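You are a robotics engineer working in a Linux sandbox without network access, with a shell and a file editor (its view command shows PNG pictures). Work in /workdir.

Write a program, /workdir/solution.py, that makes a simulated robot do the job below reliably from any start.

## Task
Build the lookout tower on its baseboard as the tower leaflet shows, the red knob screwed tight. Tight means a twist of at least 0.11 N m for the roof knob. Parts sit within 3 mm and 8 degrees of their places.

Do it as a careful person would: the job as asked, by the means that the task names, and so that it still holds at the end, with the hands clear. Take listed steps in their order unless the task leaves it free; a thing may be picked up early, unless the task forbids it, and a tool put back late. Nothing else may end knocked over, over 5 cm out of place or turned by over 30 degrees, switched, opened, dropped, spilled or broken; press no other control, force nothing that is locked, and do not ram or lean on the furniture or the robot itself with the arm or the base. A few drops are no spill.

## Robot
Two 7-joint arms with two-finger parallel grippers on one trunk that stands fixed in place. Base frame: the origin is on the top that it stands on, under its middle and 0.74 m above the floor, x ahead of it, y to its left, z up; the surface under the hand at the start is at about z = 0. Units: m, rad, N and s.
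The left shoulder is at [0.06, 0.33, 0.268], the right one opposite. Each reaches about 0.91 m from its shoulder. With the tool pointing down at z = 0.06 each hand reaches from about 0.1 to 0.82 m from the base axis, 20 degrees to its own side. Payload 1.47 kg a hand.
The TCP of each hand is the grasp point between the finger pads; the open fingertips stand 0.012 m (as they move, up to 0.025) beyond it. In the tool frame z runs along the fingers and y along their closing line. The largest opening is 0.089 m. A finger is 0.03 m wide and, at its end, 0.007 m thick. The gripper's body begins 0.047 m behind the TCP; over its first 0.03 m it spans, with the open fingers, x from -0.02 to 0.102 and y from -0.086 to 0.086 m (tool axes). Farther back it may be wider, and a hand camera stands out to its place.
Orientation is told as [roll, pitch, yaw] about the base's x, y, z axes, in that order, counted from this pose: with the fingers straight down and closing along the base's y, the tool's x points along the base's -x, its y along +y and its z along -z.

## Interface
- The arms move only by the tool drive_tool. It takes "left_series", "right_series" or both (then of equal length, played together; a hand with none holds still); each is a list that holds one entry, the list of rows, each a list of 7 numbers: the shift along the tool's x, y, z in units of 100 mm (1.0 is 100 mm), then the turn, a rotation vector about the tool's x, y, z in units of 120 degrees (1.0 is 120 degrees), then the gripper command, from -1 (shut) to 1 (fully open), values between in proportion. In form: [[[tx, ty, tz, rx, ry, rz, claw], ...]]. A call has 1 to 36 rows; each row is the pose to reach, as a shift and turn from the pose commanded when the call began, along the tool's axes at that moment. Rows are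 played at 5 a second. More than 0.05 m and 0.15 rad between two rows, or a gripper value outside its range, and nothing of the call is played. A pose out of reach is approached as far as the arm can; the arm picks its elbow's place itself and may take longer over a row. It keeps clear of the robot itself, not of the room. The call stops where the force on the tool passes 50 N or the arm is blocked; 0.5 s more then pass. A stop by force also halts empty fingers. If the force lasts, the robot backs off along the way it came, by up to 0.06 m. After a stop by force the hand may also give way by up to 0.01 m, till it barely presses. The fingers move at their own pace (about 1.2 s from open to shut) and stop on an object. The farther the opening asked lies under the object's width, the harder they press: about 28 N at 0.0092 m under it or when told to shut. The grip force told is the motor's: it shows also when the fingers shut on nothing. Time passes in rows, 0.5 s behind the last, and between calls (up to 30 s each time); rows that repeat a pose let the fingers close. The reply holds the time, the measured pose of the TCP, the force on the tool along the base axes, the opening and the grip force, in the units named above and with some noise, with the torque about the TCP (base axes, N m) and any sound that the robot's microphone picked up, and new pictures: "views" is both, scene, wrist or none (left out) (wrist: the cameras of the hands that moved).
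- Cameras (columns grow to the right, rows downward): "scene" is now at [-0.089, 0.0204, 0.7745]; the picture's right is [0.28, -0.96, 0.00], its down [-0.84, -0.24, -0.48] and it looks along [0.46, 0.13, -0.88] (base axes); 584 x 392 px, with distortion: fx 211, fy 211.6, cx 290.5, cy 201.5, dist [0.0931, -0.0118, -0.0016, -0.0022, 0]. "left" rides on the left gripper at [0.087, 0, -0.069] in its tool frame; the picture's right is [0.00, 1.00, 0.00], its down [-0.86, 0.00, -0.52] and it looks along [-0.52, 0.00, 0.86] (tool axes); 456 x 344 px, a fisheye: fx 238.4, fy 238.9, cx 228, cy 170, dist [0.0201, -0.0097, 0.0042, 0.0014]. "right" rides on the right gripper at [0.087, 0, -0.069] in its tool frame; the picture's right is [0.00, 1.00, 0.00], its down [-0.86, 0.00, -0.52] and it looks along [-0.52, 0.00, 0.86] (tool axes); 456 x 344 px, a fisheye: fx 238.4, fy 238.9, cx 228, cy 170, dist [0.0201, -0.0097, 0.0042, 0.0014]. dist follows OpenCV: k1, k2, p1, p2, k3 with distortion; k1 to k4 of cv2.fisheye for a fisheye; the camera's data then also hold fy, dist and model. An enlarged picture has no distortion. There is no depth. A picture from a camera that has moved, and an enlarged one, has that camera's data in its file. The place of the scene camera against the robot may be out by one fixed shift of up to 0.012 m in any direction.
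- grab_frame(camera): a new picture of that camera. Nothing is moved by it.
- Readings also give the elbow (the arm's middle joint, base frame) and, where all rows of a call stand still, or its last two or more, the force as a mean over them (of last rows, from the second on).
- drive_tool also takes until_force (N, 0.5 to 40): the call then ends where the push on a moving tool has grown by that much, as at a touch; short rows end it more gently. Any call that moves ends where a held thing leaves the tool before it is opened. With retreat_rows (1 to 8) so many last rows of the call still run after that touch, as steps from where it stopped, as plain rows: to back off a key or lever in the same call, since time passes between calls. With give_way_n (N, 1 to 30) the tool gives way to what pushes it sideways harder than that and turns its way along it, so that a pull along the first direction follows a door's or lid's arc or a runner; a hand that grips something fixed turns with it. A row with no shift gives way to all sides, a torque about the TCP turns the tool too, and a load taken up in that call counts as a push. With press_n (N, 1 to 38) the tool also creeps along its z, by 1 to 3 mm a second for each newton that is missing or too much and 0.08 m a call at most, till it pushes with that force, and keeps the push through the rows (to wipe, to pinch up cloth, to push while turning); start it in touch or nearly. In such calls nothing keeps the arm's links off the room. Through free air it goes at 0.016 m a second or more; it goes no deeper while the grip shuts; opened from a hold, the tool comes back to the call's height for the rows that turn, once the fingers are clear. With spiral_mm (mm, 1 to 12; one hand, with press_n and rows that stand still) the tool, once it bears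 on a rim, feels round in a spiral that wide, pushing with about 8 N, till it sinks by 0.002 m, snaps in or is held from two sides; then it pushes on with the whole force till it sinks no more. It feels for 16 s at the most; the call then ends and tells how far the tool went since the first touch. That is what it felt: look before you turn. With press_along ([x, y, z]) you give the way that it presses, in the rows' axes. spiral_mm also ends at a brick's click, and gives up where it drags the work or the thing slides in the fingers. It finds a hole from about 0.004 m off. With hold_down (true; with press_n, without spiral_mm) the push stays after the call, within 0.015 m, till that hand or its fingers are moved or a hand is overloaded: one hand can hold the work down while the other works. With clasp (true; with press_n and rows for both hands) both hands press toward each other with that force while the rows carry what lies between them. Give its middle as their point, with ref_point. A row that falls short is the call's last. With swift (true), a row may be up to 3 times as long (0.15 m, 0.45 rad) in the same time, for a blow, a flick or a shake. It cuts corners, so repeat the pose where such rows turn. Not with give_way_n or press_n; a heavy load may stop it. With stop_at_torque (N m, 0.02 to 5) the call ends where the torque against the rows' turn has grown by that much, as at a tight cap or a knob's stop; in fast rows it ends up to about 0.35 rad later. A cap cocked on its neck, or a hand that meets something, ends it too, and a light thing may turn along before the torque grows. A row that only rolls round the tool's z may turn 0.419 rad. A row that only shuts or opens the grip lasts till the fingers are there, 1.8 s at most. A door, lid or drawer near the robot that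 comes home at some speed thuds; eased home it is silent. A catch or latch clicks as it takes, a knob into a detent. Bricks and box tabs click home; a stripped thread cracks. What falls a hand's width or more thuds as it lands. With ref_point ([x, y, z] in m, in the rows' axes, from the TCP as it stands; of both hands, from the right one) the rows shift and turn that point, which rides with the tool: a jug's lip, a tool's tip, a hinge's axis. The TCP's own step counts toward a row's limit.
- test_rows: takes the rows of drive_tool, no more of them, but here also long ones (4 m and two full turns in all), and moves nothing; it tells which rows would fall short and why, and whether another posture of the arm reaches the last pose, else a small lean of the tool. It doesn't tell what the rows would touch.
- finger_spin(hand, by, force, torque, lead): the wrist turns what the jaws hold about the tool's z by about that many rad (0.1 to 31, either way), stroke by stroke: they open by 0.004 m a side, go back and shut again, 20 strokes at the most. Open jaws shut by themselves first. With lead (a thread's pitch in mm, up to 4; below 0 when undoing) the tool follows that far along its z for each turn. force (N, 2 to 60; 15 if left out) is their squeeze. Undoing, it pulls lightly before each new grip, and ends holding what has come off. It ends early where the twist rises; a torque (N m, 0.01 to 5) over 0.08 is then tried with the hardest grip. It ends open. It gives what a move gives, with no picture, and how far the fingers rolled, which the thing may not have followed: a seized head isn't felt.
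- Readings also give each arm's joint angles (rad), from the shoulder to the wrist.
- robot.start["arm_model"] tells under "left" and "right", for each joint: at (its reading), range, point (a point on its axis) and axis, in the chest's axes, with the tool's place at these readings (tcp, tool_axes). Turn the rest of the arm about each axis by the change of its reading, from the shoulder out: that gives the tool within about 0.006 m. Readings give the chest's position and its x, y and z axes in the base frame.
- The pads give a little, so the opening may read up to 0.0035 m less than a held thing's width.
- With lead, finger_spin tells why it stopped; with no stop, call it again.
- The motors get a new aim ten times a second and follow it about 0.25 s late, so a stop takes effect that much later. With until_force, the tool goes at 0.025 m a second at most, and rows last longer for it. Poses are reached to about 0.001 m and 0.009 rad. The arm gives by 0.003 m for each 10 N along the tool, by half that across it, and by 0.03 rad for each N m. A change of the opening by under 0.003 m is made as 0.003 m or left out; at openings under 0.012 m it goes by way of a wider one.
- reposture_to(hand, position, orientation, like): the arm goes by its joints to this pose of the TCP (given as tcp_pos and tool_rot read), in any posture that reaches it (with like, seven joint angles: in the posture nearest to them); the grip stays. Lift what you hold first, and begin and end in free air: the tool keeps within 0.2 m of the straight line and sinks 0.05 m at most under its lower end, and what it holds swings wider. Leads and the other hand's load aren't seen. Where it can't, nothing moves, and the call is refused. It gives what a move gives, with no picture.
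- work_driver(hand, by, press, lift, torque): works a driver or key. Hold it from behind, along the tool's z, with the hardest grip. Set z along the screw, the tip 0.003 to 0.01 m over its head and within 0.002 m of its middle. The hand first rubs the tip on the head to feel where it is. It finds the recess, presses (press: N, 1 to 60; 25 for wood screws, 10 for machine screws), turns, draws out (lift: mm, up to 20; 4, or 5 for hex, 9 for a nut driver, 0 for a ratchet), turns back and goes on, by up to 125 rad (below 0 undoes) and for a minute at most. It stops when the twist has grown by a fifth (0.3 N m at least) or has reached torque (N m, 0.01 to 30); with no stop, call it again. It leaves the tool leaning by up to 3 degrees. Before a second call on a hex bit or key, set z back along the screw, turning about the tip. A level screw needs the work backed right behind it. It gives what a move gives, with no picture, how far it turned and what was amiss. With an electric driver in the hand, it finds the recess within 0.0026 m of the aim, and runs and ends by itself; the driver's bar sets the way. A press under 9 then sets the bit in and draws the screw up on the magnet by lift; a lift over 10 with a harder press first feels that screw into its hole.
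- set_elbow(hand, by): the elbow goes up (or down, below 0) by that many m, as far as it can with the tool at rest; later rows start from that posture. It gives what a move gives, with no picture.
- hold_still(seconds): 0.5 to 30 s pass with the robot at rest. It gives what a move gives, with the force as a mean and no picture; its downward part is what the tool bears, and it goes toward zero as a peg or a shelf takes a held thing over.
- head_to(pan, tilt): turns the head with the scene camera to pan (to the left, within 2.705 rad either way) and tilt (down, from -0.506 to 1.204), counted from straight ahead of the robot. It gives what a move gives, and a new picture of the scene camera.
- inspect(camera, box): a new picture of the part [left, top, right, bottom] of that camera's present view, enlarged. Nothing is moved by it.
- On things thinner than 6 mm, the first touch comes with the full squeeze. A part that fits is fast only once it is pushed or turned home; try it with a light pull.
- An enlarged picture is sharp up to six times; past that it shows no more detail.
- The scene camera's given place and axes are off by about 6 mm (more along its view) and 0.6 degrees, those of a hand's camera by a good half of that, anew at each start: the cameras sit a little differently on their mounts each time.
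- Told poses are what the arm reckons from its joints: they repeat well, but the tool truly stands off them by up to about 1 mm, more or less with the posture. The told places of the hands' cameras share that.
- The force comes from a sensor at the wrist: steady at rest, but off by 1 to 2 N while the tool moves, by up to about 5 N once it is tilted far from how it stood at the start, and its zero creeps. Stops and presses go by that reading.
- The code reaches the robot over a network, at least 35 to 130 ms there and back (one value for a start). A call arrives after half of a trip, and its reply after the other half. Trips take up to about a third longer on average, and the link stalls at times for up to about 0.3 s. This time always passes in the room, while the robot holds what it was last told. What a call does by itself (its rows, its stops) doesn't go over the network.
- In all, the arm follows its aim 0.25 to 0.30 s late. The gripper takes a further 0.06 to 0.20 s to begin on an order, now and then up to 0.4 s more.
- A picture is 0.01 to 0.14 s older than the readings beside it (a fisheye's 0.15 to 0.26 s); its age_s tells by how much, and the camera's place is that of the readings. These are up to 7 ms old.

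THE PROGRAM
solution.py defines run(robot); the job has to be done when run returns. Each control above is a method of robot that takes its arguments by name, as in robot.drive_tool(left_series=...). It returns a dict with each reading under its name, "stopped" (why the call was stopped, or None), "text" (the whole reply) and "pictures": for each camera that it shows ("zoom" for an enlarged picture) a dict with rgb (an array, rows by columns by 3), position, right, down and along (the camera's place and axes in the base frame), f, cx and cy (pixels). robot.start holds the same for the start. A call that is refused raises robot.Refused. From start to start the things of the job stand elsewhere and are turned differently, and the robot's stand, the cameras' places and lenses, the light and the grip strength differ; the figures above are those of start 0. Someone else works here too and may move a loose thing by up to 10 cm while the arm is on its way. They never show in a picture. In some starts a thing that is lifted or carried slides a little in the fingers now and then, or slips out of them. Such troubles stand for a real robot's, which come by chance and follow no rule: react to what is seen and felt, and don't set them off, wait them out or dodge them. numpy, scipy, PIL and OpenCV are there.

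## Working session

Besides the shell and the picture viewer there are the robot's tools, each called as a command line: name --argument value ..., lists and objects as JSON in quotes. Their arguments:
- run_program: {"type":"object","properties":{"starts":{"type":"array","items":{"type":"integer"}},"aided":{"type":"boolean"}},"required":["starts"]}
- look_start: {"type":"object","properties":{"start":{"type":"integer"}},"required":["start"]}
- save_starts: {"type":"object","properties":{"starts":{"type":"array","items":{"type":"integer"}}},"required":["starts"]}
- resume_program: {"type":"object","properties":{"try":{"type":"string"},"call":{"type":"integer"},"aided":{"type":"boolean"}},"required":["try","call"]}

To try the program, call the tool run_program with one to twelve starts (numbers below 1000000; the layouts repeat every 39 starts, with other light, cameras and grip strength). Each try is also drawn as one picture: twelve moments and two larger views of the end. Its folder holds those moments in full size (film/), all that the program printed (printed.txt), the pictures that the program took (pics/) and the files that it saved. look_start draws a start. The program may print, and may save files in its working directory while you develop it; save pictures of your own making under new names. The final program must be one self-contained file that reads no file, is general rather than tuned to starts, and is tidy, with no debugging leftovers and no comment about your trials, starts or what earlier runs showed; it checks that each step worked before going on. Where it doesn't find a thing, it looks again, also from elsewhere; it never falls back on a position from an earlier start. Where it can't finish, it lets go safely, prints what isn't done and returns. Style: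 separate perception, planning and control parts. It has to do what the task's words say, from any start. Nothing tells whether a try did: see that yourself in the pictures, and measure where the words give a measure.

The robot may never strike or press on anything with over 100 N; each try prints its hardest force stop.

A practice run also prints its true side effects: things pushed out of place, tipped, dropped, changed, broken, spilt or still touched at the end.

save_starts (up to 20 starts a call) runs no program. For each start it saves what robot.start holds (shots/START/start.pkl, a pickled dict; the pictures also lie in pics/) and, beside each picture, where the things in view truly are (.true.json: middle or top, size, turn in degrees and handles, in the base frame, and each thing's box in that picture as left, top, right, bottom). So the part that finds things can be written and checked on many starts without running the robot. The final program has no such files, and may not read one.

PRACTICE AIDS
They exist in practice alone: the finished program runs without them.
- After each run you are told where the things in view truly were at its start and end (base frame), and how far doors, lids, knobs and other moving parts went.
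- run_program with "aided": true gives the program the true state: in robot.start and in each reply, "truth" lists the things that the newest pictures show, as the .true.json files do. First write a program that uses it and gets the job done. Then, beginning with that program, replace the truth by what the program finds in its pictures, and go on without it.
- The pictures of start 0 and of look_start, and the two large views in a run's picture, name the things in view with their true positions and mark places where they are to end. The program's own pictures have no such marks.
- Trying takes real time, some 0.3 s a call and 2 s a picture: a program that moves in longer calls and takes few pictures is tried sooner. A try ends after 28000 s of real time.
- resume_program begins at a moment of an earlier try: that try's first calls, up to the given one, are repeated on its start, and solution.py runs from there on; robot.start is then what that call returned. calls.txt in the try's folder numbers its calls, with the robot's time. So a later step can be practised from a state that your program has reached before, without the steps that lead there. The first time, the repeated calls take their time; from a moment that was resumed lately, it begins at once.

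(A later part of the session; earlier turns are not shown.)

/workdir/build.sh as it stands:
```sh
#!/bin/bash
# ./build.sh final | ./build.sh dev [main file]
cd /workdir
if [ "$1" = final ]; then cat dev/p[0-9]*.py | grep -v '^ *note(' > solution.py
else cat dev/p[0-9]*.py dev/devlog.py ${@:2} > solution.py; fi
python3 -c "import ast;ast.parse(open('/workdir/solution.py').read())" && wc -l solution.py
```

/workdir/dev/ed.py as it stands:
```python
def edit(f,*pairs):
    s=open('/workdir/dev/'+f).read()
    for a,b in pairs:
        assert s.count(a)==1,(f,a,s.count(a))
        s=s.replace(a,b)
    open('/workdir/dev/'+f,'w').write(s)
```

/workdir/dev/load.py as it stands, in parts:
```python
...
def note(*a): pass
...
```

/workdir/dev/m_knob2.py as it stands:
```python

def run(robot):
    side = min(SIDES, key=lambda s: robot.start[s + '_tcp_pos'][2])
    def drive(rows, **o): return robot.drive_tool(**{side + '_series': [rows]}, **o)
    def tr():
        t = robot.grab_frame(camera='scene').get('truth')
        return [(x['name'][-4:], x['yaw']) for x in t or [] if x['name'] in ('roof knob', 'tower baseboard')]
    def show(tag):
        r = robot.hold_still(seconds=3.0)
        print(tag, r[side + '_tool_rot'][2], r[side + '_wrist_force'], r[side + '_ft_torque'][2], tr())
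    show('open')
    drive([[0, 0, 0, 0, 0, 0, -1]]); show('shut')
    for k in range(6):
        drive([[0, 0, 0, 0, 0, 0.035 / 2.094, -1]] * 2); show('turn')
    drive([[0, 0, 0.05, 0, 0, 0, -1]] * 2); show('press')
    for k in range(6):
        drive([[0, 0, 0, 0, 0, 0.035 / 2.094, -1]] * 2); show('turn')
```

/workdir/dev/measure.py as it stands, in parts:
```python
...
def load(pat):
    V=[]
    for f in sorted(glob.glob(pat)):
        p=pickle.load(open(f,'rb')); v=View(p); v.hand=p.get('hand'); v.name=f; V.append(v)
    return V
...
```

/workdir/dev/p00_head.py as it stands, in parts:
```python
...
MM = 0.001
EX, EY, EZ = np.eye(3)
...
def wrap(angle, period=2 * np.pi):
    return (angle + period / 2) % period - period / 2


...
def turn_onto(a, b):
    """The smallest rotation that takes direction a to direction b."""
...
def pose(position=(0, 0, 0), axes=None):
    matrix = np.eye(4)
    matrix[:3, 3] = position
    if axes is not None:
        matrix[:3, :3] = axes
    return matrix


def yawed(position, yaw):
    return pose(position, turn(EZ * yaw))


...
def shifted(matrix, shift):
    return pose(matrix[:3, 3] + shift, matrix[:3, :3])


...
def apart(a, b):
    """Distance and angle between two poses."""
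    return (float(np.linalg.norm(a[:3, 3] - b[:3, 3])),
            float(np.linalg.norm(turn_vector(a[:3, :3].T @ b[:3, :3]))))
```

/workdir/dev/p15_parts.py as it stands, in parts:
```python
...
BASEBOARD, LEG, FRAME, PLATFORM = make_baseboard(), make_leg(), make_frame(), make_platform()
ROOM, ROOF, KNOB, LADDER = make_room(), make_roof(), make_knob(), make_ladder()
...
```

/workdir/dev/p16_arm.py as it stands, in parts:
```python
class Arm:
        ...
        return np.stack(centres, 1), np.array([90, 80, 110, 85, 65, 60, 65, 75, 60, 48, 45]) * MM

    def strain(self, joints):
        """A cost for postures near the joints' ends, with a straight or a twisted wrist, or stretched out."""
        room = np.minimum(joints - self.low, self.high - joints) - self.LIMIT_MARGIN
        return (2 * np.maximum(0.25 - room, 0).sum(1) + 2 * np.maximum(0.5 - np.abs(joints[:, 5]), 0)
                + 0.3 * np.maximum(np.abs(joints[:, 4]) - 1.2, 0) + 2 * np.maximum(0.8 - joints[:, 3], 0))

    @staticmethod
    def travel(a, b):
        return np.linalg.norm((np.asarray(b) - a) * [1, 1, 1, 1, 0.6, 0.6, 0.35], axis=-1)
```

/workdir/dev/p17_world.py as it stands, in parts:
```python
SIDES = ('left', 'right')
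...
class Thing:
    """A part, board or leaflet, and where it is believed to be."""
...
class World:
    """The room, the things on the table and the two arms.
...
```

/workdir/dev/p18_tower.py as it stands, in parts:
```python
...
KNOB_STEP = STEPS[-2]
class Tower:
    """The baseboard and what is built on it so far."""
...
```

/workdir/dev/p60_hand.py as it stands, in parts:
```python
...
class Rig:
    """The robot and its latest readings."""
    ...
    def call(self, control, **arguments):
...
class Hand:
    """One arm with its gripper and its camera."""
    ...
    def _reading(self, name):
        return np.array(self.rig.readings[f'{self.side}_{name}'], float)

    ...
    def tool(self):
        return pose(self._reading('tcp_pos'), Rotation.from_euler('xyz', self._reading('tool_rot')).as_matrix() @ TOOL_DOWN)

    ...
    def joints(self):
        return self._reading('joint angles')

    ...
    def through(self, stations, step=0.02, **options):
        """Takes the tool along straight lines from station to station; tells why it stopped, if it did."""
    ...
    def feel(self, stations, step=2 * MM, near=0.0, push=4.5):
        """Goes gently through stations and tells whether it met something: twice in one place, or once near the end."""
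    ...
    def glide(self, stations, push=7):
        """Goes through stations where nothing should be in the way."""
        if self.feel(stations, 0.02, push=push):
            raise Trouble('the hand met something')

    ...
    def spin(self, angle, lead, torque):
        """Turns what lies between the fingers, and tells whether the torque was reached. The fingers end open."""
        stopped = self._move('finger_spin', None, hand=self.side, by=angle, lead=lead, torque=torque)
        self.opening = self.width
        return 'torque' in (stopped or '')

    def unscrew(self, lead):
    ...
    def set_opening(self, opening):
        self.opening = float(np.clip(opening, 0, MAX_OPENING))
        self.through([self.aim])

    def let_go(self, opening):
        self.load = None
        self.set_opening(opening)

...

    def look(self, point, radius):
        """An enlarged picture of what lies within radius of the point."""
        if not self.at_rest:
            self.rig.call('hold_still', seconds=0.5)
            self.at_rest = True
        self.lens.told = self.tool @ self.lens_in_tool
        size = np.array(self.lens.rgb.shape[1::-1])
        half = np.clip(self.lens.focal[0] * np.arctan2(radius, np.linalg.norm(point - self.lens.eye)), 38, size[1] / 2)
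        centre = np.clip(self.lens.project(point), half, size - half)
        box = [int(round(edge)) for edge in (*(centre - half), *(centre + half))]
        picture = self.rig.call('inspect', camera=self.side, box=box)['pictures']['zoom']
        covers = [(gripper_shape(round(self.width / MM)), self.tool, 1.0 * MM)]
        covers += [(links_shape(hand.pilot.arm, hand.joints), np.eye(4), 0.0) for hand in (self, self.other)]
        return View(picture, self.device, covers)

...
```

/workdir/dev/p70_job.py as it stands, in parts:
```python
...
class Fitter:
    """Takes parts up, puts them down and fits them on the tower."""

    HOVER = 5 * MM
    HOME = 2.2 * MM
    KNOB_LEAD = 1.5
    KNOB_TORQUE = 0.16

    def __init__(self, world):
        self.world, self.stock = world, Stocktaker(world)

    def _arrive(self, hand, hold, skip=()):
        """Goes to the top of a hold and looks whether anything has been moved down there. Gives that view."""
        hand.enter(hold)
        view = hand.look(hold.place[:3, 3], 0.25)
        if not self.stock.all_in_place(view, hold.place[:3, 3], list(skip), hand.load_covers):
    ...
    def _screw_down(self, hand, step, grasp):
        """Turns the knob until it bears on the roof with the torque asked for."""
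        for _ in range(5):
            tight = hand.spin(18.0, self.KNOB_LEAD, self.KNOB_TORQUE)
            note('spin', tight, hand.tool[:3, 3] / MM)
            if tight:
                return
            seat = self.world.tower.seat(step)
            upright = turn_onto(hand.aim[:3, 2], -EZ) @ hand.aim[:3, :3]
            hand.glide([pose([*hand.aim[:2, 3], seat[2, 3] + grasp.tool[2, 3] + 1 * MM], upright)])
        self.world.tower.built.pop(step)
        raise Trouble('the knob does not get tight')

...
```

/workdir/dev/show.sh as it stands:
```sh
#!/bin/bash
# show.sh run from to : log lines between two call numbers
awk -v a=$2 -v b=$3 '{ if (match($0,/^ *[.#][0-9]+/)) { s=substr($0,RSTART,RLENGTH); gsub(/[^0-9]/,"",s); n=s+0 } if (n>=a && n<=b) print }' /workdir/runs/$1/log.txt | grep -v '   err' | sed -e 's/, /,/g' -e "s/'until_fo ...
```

resume_program --try "026_start62" --call 375 --aided true

```text
start 62: the program ran to its end; ended at 931 s after 44 calls; force stops 0; side effects: tower knob is still touched; picture: runs/027_start62/film.png
truly, at the start (base frame, m): tower baseboard middle [0.311, 0.177, 0.018], turned 179.0 degrees; tower leg middle [0.247, 0.611, 0.067], turned -89.0 degrees; tower leg middle [0.248, 0.549, 0.067], turned -89.0 degrees; tower leg middle [0.249, 0.487, 0.067], turned -89.0 degrees; tower leg middle [0.25, 0.425, 0.067], turned -89.0 degrees; brace frame middle [0.388, 0.57, 0.022], turned -89.0 degrees; tower platform middle [0.392, -0.262, 0.061], turned 97.0 degrees; lookout room middle [0.231, -0.153, 0.031], turned 9.0 degrees; tower roof middle [0.346, -0.122, 0.027], turned -114.0 degrees; toy ladder middle [0.472, 0.459, 0.077], turned -75.0 degrees; roof knob middle [0.225, -0.307, 0.021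], turned -44.0 degrees; tower leaflet middle [0.604, -0.075, 0.133], turned -90.0 degrees; lookout board middle [0.316, -0.151, 0.005], turned -73.0 degrees; trestle board middle [0.339, 0.52, 0.009], turned -89.0 degrees
truly, at the end (base frame, m): tower baseboard middle [0.32, 0.177, 0.018], turned 171.0 degrees; tower leg middle [0.362, 0.186, 0.079], turned -32.0 degrees; tower leg middle [0.294, 0.206, 0.079], turned 144.0 degrees; tower leg middle [0.273, 0.138, 0.079], turned 148.0 degrees; tower leg middle [0.342, 0.117, 0.079], turned 80.0 degrees; brace frame middle [0.318, 0.162, 0.076], turned 164.0 degrees; tower platform middle [0.318, 0.162, 0.179], turned 155.0 degrees; lookout room middle [0.318, 0.161, 0.161], turned 155.0 degrees; tower roof middle [0.318, 0.162, 0.201], turned -115.0 degrees; toy ladder middle [0.472, 0.459, 0.077], turned -75.0 degrees; roof knob middle [0.318, 0.162, 0.235], turned 122.0 degrees; steamer leaflet middle [0.604, 0.385, 0.133], turned -90.0 degrees; lookout board middle [0.316, -0.151, 0.005], turned -73.0 degrees; tower leaflet middle [0.604, -0.075, 0.133], turned -90.0 degrees; trestle board middle [0.339, 0.52, 0.009], turned -89.0 degrees
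truly, parts that move: mitre gauge head turns from 0 (shut) to 60 (open) degrees: -0 at the start, -0 to -0 on the way, -0 at the end
open 3.038 [0.4, -0.3, -0.7] 0.0 [('oard', 171.0), ('knob', 143.0)]
shut 3.038 [0.3, -0.2, -0.5] 0.0 [('oard', 171.0), ('knob', 143.0)]
turn 3.009 [0.0, 0.0, -0.3] 0.02 [('oard', 171.0), ('knob', 141.0)]
turn 2.971 [0.1, -0.7, -0.2] 0.02 [('oard', 171.0), ('knob', 139.0)]
turn 2.936 [0.1, -0.7, 0.2] 0.02 [('oard', 171.0), ('knob', 137.0)]
turn 2.903 [0.0, -0.6, 0.1] 0.02 [('oard', 171.0), ('knob', 135.0)]
turn 2.868 [0.6, -0.5, 1.9] 0.04 [('oard', 171.0), ('knob', 133.0)]
turn 2.833 [-0.1, -0.5, 2.4] 0.1 [('oard', 171.0), ('knob', 131.0)]
press 2.833 [-0.5, -0.7, 8.8] 0.1 [('oard', 171.0), ('knob', 131.0)]
turn 2.8 [0.0, -0.9, 8.3] 0.14 [('oard', 171.0), ('knob', 129.0)]
turn 2.763 [-0.1, -0.9, 8.1] 0.17 [('oard', 171.0), ('knob', 128.0)]
turn 2.73 [-0.3, -0.4, 8.3] 0.18 [('oard', 171.0), ('knob', 126.0)]
turn 2.691 [-0.1, -0.4, 7.9] 0.2 [('oard', 171.0), ('knob', 125.0)]
turn 2.656 [0.0, -0.2, 7.2] 0.22 [('oard', 171.0), ('knob', 123.0)]
turn 2.629 [-0.1, -0.6, 7.9] 0.23 [('oard', 171.0), ('knob', 122.0)]
```

```bash
cd /workdir; python3 - <<'E'
s=open('dev/m_knob2.py').read()
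s=s.replace("('roof knob', 'tower baseboard')","('roof knob', 'tower platform')").replace("return [(x['name'][-4:], x['yaw']) for x in t or [] if x['name'] in ('roof knob', 'tower platform')]","y = {x['name']: x['yaw'] for x in t}; return y.get('tower baseboard'), y.get('tower platform'), y.get('roof knob', 0) - y.get('tower platform', 0)")
s=s.replace("""show('press')
    for k in range(6):""","""show('press')
    for k in range(11):""")
open('dev/m_knob2.py','w').write(s)
E
./build.sh dev dev/m_knob2.py
```

```text
2754 solution.py
```

resume_program --try "026_start62" --call 375 --aided true

```text
start 62: the program ran to its end; ended at 954 s after 59 calls; force stops 0; side effects: tower knob is still touched; picture: runs/028_start62/film.png
truly, at the start (base frame, m): tower baseboard middle [0.311, 0.177, 0.018], turned 179.0 degrees; tower leg middle [0.247, 0.611, 0.067], turned -89.0 degrees; tower leg middle [0.248, 0.549, 0.067], turned -89.0 degrees; tower leg middle [0.249, 0.487, 0.067], turned -89.0 degrees; tower leg middle [0.25, 0.425, 0.067], turned -89.0 degrees; brace frame middle [0.388, 0.57, 0.022], turned -89.0 degrees; tower platform middle [0.392, -0.262, 0.061], turned 97.0 degrees; lookout room middle [0.231, -0.153, 0.031], turned 9.0 degrees; tower roof middle [0.346, -0.122, 0.027], turned -114.0 degrees; toy ladder middle [0.472, 0.459, 0.077], turned -75.0 degrees; roof knob middle [0.225, -0.307, 0.021], turned -44.0 degrees; tower leaflet middle [0.604, -0.075, 0.133], turned -90.0 degrees; lookout board middle [0.316, -0.151, 0.005], turned -73.0 degrees; trestle board middle [0.339, 0.52, 0.009], turned -89.0 degrees
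truly, at the end (base frame, m): tower baseboard middle [0.32, 0.177, 0.018], turned 171.0 degrees; tower leg middle [0.362, 0.186, 0.079], turned -32.0 degrees; tower leg middle [0.293, 0.206, 0.079], turned 145.0 degrees; tower leg middle [0.273, 0.137, 0.079], turned 148.0 degrees; tower leg middle [0.342, 0.117, 0.079], turned 81.0 degrees; brace frame middle [0.318, 0.161, 0.076], turned 164.0 degrees; tower platform middle [0.317, 0.161, 0.179], turned 156.0 degrees; lookout room middle [0.318, 0.161, 0.161], turned 156.0 degrees; tower roof middle [0.318, 0.161, 0.201], turned -115.0 degrees; toy ladder middle [0.472, 0.459, 0.077], turned -75.0 degrees; roof knob middle [0.317, 0.161, 0.235], turned 120.0 degrees; steamer leaflet middle [0.604, 0.385, 0.133], turned -90.0 degrees; lookout board middle [0.316, -0.151, 0.005], turned -73.0 degrees; tower leaflet middle [0.604, -0.075, 0.133], turned -90.0 degrees; trestle board middle [0.339, 0.52, 0.009], turned -89.0 degrees
open 3.038 [0.4, -0.3, -0.7] 0.0 (171.0, 171.0, -28.0)
shut 3.038 [0.3, -0.2, -0.5] 0.0 (171.0, 171.0, -28.0)
turn 3.009 [0.0, 0.0, -0.3] 0.02 (171.0, 170.0, -29.0)
turn 2.971 [0.1, -0.7, -0.2] 0.02 (171.0, 167.0, -28.0)
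turn 2.936 [0.2, -0.7, -0.1] 0.01 (171.0, 165.0, -28.0)
turn 2.903 [0.1, -0.7, 0.2] 0.02 (171.0, 163.0, -28.0)
turn 2.867 [0.7, -0.8, 1.9] 0.03 (171.0, 161.0, -28.0)
turn 2.832 [0.1, -0.5, 2.4] 0.1 (171.0, 160.0, -29.0)
press 2.833 [-0.3, -0.8, 8.7] 0.1 (171.0, 160.0, -29.0)
turn 2.799 [0.1, -0.8, 8.2] 0.14 (171.0, 158.0, -29.0)
turn 2.766 [-0.2, -0.9, 8.2] 0.17 (171.0, 158.0, -30.0)
turn 2.728 [-0.4, -0.4, 8.3] 0.18 (171.0, 157.0, -31.0)
turn 2.697 [-0.1, -0.7, 8.1] 0.2 (171.0, 156.0, -31.0)
turn 2.663 [-0.3, -0.4, 8.1] 0.21 (171.0, 156.0, -32.0)
turn 2.627 [0.1, -0.3, 7.0] 0.23 (171.0, 155.0, -33.0)
turn 2.588 [0.1, -0.3, 7.1] 0.22 (171.0, 156.0, -34.0)
turn 2.555 [-0.1, -0.6, 6.8] 0.21 (171.0, 156.0, -35.0)
turn 2.515 [0.0, -0.3, 6.9] 0.2 (171.0, 156.0, -35.0)
turn 2.485 [-0.1, -0.6, 6.8] 0.2 (171.0, 156.0, -36.0)
turn 2.449 [0.1, -0.3, 7.1] 0.18 (171.0, 156.0, -36.0)
```

```bash
cd /workdir; cat > dev/m_knob2.py <<'E'

def run(robot):
    side = min(SIDES, key=lambda s: robot.start[s + '_tcp_pos'][2])
    def drive(rows, **o): return robot.drive_tool(**{side + '_series': [rows]}, **o)
    def show():
        r = robot.hold_still(seconds=1.0)
        y = {x['name']: x['yaw'] for x in robot.grab_frame(camera='scene').get('truth')}
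        print(f"{wrap(y.get('roof knob', 0) - y.get('tower platform', 0), 360):.0f}:{r[side + '_ft_torque'][2]}", end=' ')
    show()
    drive([[0, 0, 0, 0, 0, 0, -1]])
    drive([[0, 0, 0.03, 0, 0, 0, -1]] * 2); show(); print()
    for k in range(14):
        drive([[0, 0, 0, 0, 0, -0.1 / 2.094, -1]] * 2); show()
    print()
    for k in range(27):
        drive([[0, 0, 0, 0, 0, 0.06 / 2.094, -1]] * 2); show()
E
./build.sh dev dev/m_knob2.py
```

```text
2753 solution.py
```

resume_program --try "026_start62" --call 375 --aided true

```text
start 62: the program ran to its end; ended at 978 s after 129 calls; force stops 0; side effects: tower knob is still touched; picture: runs/029_start62/film.png
truly, at the start (base frame, m): tower baseboard middle [0.311, 0.177, 0.018], turned 179.0 degrees; tower leg middle [0.247, 0.611, 0.067], turned -89.0 degrees; tower leg middle [0.248, 0.549, 0.067], turned -89.0 degrees; tower leg middle [0.249, 0.487, 0.067], turned -89.0 degrees; tower leg middle [0.25, 0.425, 0.067], turned -89.0 degrees; brace frame middle [0.388, 0.57, 0.022], turned -89.0 degrees; tower platform middle [0.392, -0.262, 0.061], turned 97.0 degrees; lookout room middle [0.231, -0.153, 0.031], turned 9.0 degrees; tower roof middle [0.346, -0.122, 0.027], turned -114.0 degrees; toy ladder middle [0.472, 0.459, 0.077], turned -75.0 degrees; roof knob middle [0.225, -0.307, 0.021], turned -44.0 degrees; tower leaflet middle [0.604, -0.075, 0.133], turned -90.0 degrees; lookout board middle [0.316, -0.151, 0.005], turned -73.0 degrees; trestle board middle [0.339, 0.52, 0.009], turned -89.0 degrees
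truly, at the end (base frame, m): tower baseboard middle [0.32, 0.177, 0.018], turned 171.0 degrees; tower leg middle [0.362, 0.187, 0.079], turned -34.0 degrees; tower leg middle [0.293, 0.206, 0.079], turned 139.0 degrees; tower leg middle [0.274, 0.137, 0.079], turned 144.0 degrees; tower leg middle [0.342, 0.118, 0.079], turned 78.0 degrees; brace frame middle [0.318, 0.162, 0.076], turned 165.0 degrees; tower platform middle [0.318, 0.162, 0.179], turned 157.0 degrees; lookout room middle [0.318, 0.161, 0.161], turned 157.0 degrees; tower roof middle [0.318, 0.162, 0.201], turned -113.0 degrees; toy ladder middle [0.472, 0.459, 0.077], turned -75.0 degrees; roof knob middle [0.318, 0.162, 0.235], turned 130.0 degrees; steamer leaflet middle [0.604, 0.385, 0.133], turned -90.0 degrees; lookout board middle [0.316, -0.151, 0.005], turned -73.0 degrees; tower leaflet middle [0.604, -0.075, 0.133], turned -90.0 degrees; trestle board middle [0.339, 0.52, 0.009], turned -89.0 degrees
-28:0.0 -28:-0.01 
-29:-0.05 -28:-0.1 -26:-0.13 -19:-0.11 -10:-0.04 -3:-0.03 6:-0.02 13:-0.02 19:-0.02 25:-0.02 31:-0.02 37:-0.02 42:-0.02 48:-0.02 
46:0.0 43:0.01 40:0.01 37:0.01 33:0.0 31:0.01 26:0.01 24:0.01 20:0.01 16:0.02 13:0.02 9:0.02 7:0.02 2:0.02 0:0.01 -4:0.03 -7:0.03 -10:0.03 -14:0.04 -16:0.05 -17:0.05 -17:0.05 -19:0.07 -21:0.1 -23:0.12 -25:0.15 -27:0.18
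```

```bash
cd /workdir/dev; python3 - <<'E'
from ed import edit
edit('p60_hand.py',
('''        if self.feel(stations, 0.02, push=push):
''','''        if self.feel(stations, 0.02, push=push) and apart(stations[-1], self.tool)[0] > 1.5 * MM:
'''),
('''        return 'torque' in (stopped or '')
''','''        return 'twist' in (stopped or '')

    def tighten(self, torque):
        """Turns what lies between the fingers in small steps up to the torque, and gives the highest torque felt.

        It bears down meanwhile, so that the work does not turn along on the table. The fingers end open.
        """
        def twist():
            self.settle()
            return self._reading('ft_torque')[2]

        opening, step, steps = self.opening, 0.06, 15
        self.glide([self.aim @ yawed((0, 0, 0), min(0.0, self.pilot.arm.roll_left(self.joints) - step * steps))])
        self.set_opening(0.0)
        self.through([shifted(self.aim, -EZ * 5 * MM)])
        zero, peak = twist(), 0.0
        for _ in range(steps):
            self.through([self.aim @ yawed((0, 0, 0), step)])
            peak = max(peak, twist() - zero)
            note('twist', round(peak, 2), self._reading('wrist_force'))
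            if peak >= torque:
                break
        self.through([shifted(self.aim @ yawed((0, 0, 0), -4 * step), EZ * 3 * MM)])
        self.set_opening(opening)
        return peak
'''),
('''    def look(self, point, radius):
        """An enlarged picture of what lies within radius of the point."""
        if not self.at_rest:
            self.rig.call('hold_still', seconds=0.5)
            self.at_rest = True
''','''    def settle(self):
        if not self.at_rest:
            self.rig.call('hold_still', seconds=0.5)
            self.at_rest = True

    def look(self, point, radius):
        """An enlarged picture of what lies within radius of the point."""
        self.settle()
'''))
edit('p16_arm.py',('''    @staticmethod
    def travel(a, b):''','''    def roll_left(self, joints):
        """How much farther the last joint can turn the tool about its z."""
        forward = self.axes[6] @ self.tool[:3, 2] > 0
        return (self.high[6] - joints[6] if forward else joints[6] - self.low[6]) - self.LIMIT_MARGIN[6]

    @staticmethod
    def travel(a, b):'''))
edit('p70_job.py',('''    KNOB_TORQUE = 0.16
''','''    SNUG_TORQUE, LEAST_TORQUE, KNOB_TORQUE = 0.07, 0.135, 0.16
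'''),
('''        """Turns the knob until it bears on the roof with the torque asked for."""
        for _ in range(5):
            tight = hand.spin(18.0, self.KNOB_LEAD, self.KNOB_TORQUE)
            note('spin', tight, hand.tool[:3, 3] / MM)
            if tight:
                return
            seat = self.world.tower.seat(step)
            upright = turn_onto(hand.aim[:3, 2], -EZ) @ hand.aim[:3, :3]
            hand.glide([pose([*hand.aim[:2, 3], seat[2, 3] + grasp.tool[2, 3] + 1 * MM], upright)])
''','''        """Spins the knob until it bears on the roof, then tightens it."""
        centre = self.world.tower.seat(step)[:3, 3] + EZ * (grasp.tool[2, 3] + 1 * MM)
        for _ in range(7):
            snug = hand.spin(18.0, self.KNOB_LEAD, self.SNUG_TORQUE)
            note('spin', snug, (hand.tool[:3, 3] - centre) / MM)
            hand.glide([pose(centre, turn_onto(hand.aim[:3, 2], -EZ) @ hand.aim[:3, :3])])
            if snug and (hand.tighten(self.KNOB_TORQUE) > self.LEAST_TORQUE or hand.spin(0.8, self.KNOB_LEAD, self.KNOB_TORQUE)):
                return
'''))
E
sed -i 's/roll_left/spare_roll/' p16_arm.py p60_hand.py
cat > m_knob3.py <<'E'

def run(robot):
    now = dict(robot.start)
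    start = pickle.load(open('/workdir/shots/LAYOUT/start.pkl', 'rb')) if False else pickle.loads(START)
    start.update({k: v for k, v in now.items() if k not in ('pictures', 'arm_model')})
    rig = Rig(robot); rig.readings = start
    world = World(start, 0.75)
    hands = {s: Hand(rig, world, s) for s in SIDES}
    for h in hands.values(): h.other = hands[h.pilot.other_side]
    hand = min(hands.values(), key=lambda h: h.tool[2, 3])
    world.tower = Tower(Thing(BASEBOARD, pose([hand.tool[0, 3], hand.tool[1, 3] - 0.015, 0])))
    Fitter(world)._screw_down(hand, KNOB_STEP, KNOB.grasps[0] if KNOB.grasps[0].fits else [g for g in KNOB.grasps if g.fits][0])
    hand.let_go(0.054); hand.glide([shifted(hand.aim, EZ * 0.06)])
E
cat > mk_start.py <<'E'
import pickle,sys,zlib,base64,numpy as np
s=pickle.load(open(f'/workdir/shots/{int(sys.argv[1])%39}/start.pkl','rb'))
for p in s['pictures'].values(): p['rgb']=np.zeros_like(p['rgb'])
open('/tmp/start_blob.py','w').write('\nimport zlib, base64\nSTART = zlib.decompress(base64.b64decode(%r))\n'%base64.b64encode(zlib.compress(pickle.dumps(s))))
E
cd ..; python3 dev/mk_start.py 62; ./build.sh dev /tmp/start_blob.py dev/m_knob3.py
```

```text
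2784 solution.py
```

resume_program --try "026_start62" --call 370

```text
start 62: the program ran to its end; ended at 882 s after 24 calls; force stops 0; side effects: none; picture: runs/030_start62/film.png
truly, at the start (base frame, m): tower baseboard middle [0.311, 0.177, 0.018], turned 179.0 degrees; tower leg middle [0.247, 0.611, 0.067], turned -89.0 degrees; tower leg middle [0.248, 0.549, 0.067], turned -89.0 degrees; tower leg middle [0.249, 0.487, 0.067], turned -89.0 degrees; tower leg middle [0.25, 0.425, 0.067], turned -89.0 degrees; brace frame middle [0.388, 0.57, 0.022], turned -89.0 degrees; tower platform middle [0.392, -0.262, 0.061], turned 97.0 degrees; lookout room middle [0.231, -0.153, 0.031], turned 9.0 degrees; tower roof middle [0.346, -0.122, 0.027], turned -114.0 degrees; toy ladder middle [0.472, 0.459, 0.077], turned -75.0 degrees; roof knob middle [0.225, -0.307, 0.021], turned -44.0 degrees; tower leaflet middle [0.604, -0.075, 0.133], turned -90.0 degrees; lookout board middle [0.316, -0.151, 0.005], turned -73.0 degrees; trestle board middle [0.339, 0.52, 0.009], turned -89.0 degrees
truly, at the end (base frame, m): tower baseboard middle [0.311, 0.177, 0.018], turned 179.0 degrees; tower leg middle [0.347, 0.197, 0.079], turned -14.0 degrees; tower leg middle [0.275, 0.198, 0.079], turned 158.0 degrees; tower leg middle [0.275, 0.126, 0.079], turned 156.0 degrees; tower leg middle [0.347, 0.125, 0.079], turned 89.0 degrees; brace frame middle [0.311, 0.162, 0.074], turned 179.0 degrees; tower platform middle [0.311, 0.162, 0.178], turned 179.0 degrees; lookout room middle [0.311, 0.162, 0.16], turned 179.0 degrees; tower roof middle [0.311, 0.163, 0.2], turned -91.0 degrees; toy ladder middle [0.472, 0.459, 0.077], turned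 -75.0 degrees; roof knob middle [0.311, 0.162, 0.234], turned 151.0 degrees; steamer leaflet middle [0.604, 0.385, 0.133], turned -90.0 degrees; tower leaflet middle [0.604, -0.075, 0.133], turned -90.0 degrees; lookout board middle [0.316, -0.151, 0.005], turned -73.0 degrees
truly, parts that move: mitre gauge head turns from 0 (shut) to 60 (open) degrees: -0 at the start, -0 to -0 on the way, -0 at the end
```

```bash
cd /workdir; dev/show.sh 030_start62 0 100 260 | grep -v 'n=1  p='
```

```text
    .1 t=761.4 finge r n=0 {'by': 18.0,'lead': 1.5,'torque': 0.07} p=[0.3131,0.1611,0.2612] r=[0.009,0.005,1.555] F=[-0.2,-0.1,-0.6] T=[0.01,-0.03,0.0] w=0.038 fingers rolled: 17.279 / strokes: 7
#1 spin False [1.3,-0.9,6.85]
    .2 t=762.3 drive r n=1 {uf: 7} p=[0.3121,0.1617,0.2542] r=[-0.002,-0.005,1.562] F=[-0.3,-0.3,-1.1] T=[0.05,-0.05,0.0] w=0.038 
    .3 t=824.1 finge r n=0 {'by': 18.0,'lead': 1.5,'torque': 0.07} p=[0.3111,0.1618,0.2524] r=[0.011,0.001,1.552] F=[0.0,-0.2,-0.5] T=[0.04,0.01,0.0] w=0.038 fingers rolled: 15.708 / strokes: 6
#3 spin False [-0.7,-0.2,-1.95]
    .4 t=824.9 drive r n=1 {uf: 7} p=[0.3116,0.1619,0.2546] r=[-0.003,-0.002,1.552] F=[0.0,-0.5,-0.6] T=[0.09,-0.01,0.0] w=0.038 
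    .5 t=861.1 finge r n=0 {'by': 18.0,'lead': 1.5,'torque': 0.07} p=[0.3119,0.1613,0.2542] r=[0.005,0.004,-2.763] F=[0.1,-0.4,-0.7] T=[0.07,0.01,0.0] w=0.038 fingers rolled: 5.079 / strokes: 4 / stopped: the twist at the wrist rose to the torque asked for
#5 spin True [0.1,-0.7,-0.15]
    .6 t=861.9 drive r n=1 {uf: 7} p=[0.3119,0.1613,0.2541] r=[0.005,0.004,-2.763] F=[0.1,-0.3,-0.6] T=[0.05,0.01,0.0] w=0.038 
    .7 t=862.7 drive r n=1 {uf: 7} p=[0.3114,0.1623,0.2545] r=[0.005,0.004,-2.763] F=[0.0,-0.5,-0.8] T=[0.07,-0.01,0.0] w=0.038 
#12 twist 0.07 [0.4,-0.7,6.5]
#14 twist 0.07 [0.4,-0.5,6.7]
#16 twist 0.09 [-0.1,-0.8,6.6]
#18 twist 0.15 [0.2,-1.,6.]
#20 twist 0.19 [-0.1,-1.,6.2]
    .21 t=877.0 drive r n=3  p=[0.3117,0.1621,0.2543] r=[-0.002,0.005,-2.822] F=[0.0,-0.5,1.8] T=[0.17,0.02,0.0] w=0.0256 
    .24 t=882.4 drive r n=4 {uf: 7} p=[0.3113,0.1616,0.3126] r=[-0.002,-0.004,-2.822] F=[0.0,-0.2,-0.7] T=[0.03,0.0,0.0] w=0.0543 
```

```bash
cd /workdir; ./build.sh dev
```

```text
2768 solution.py
```

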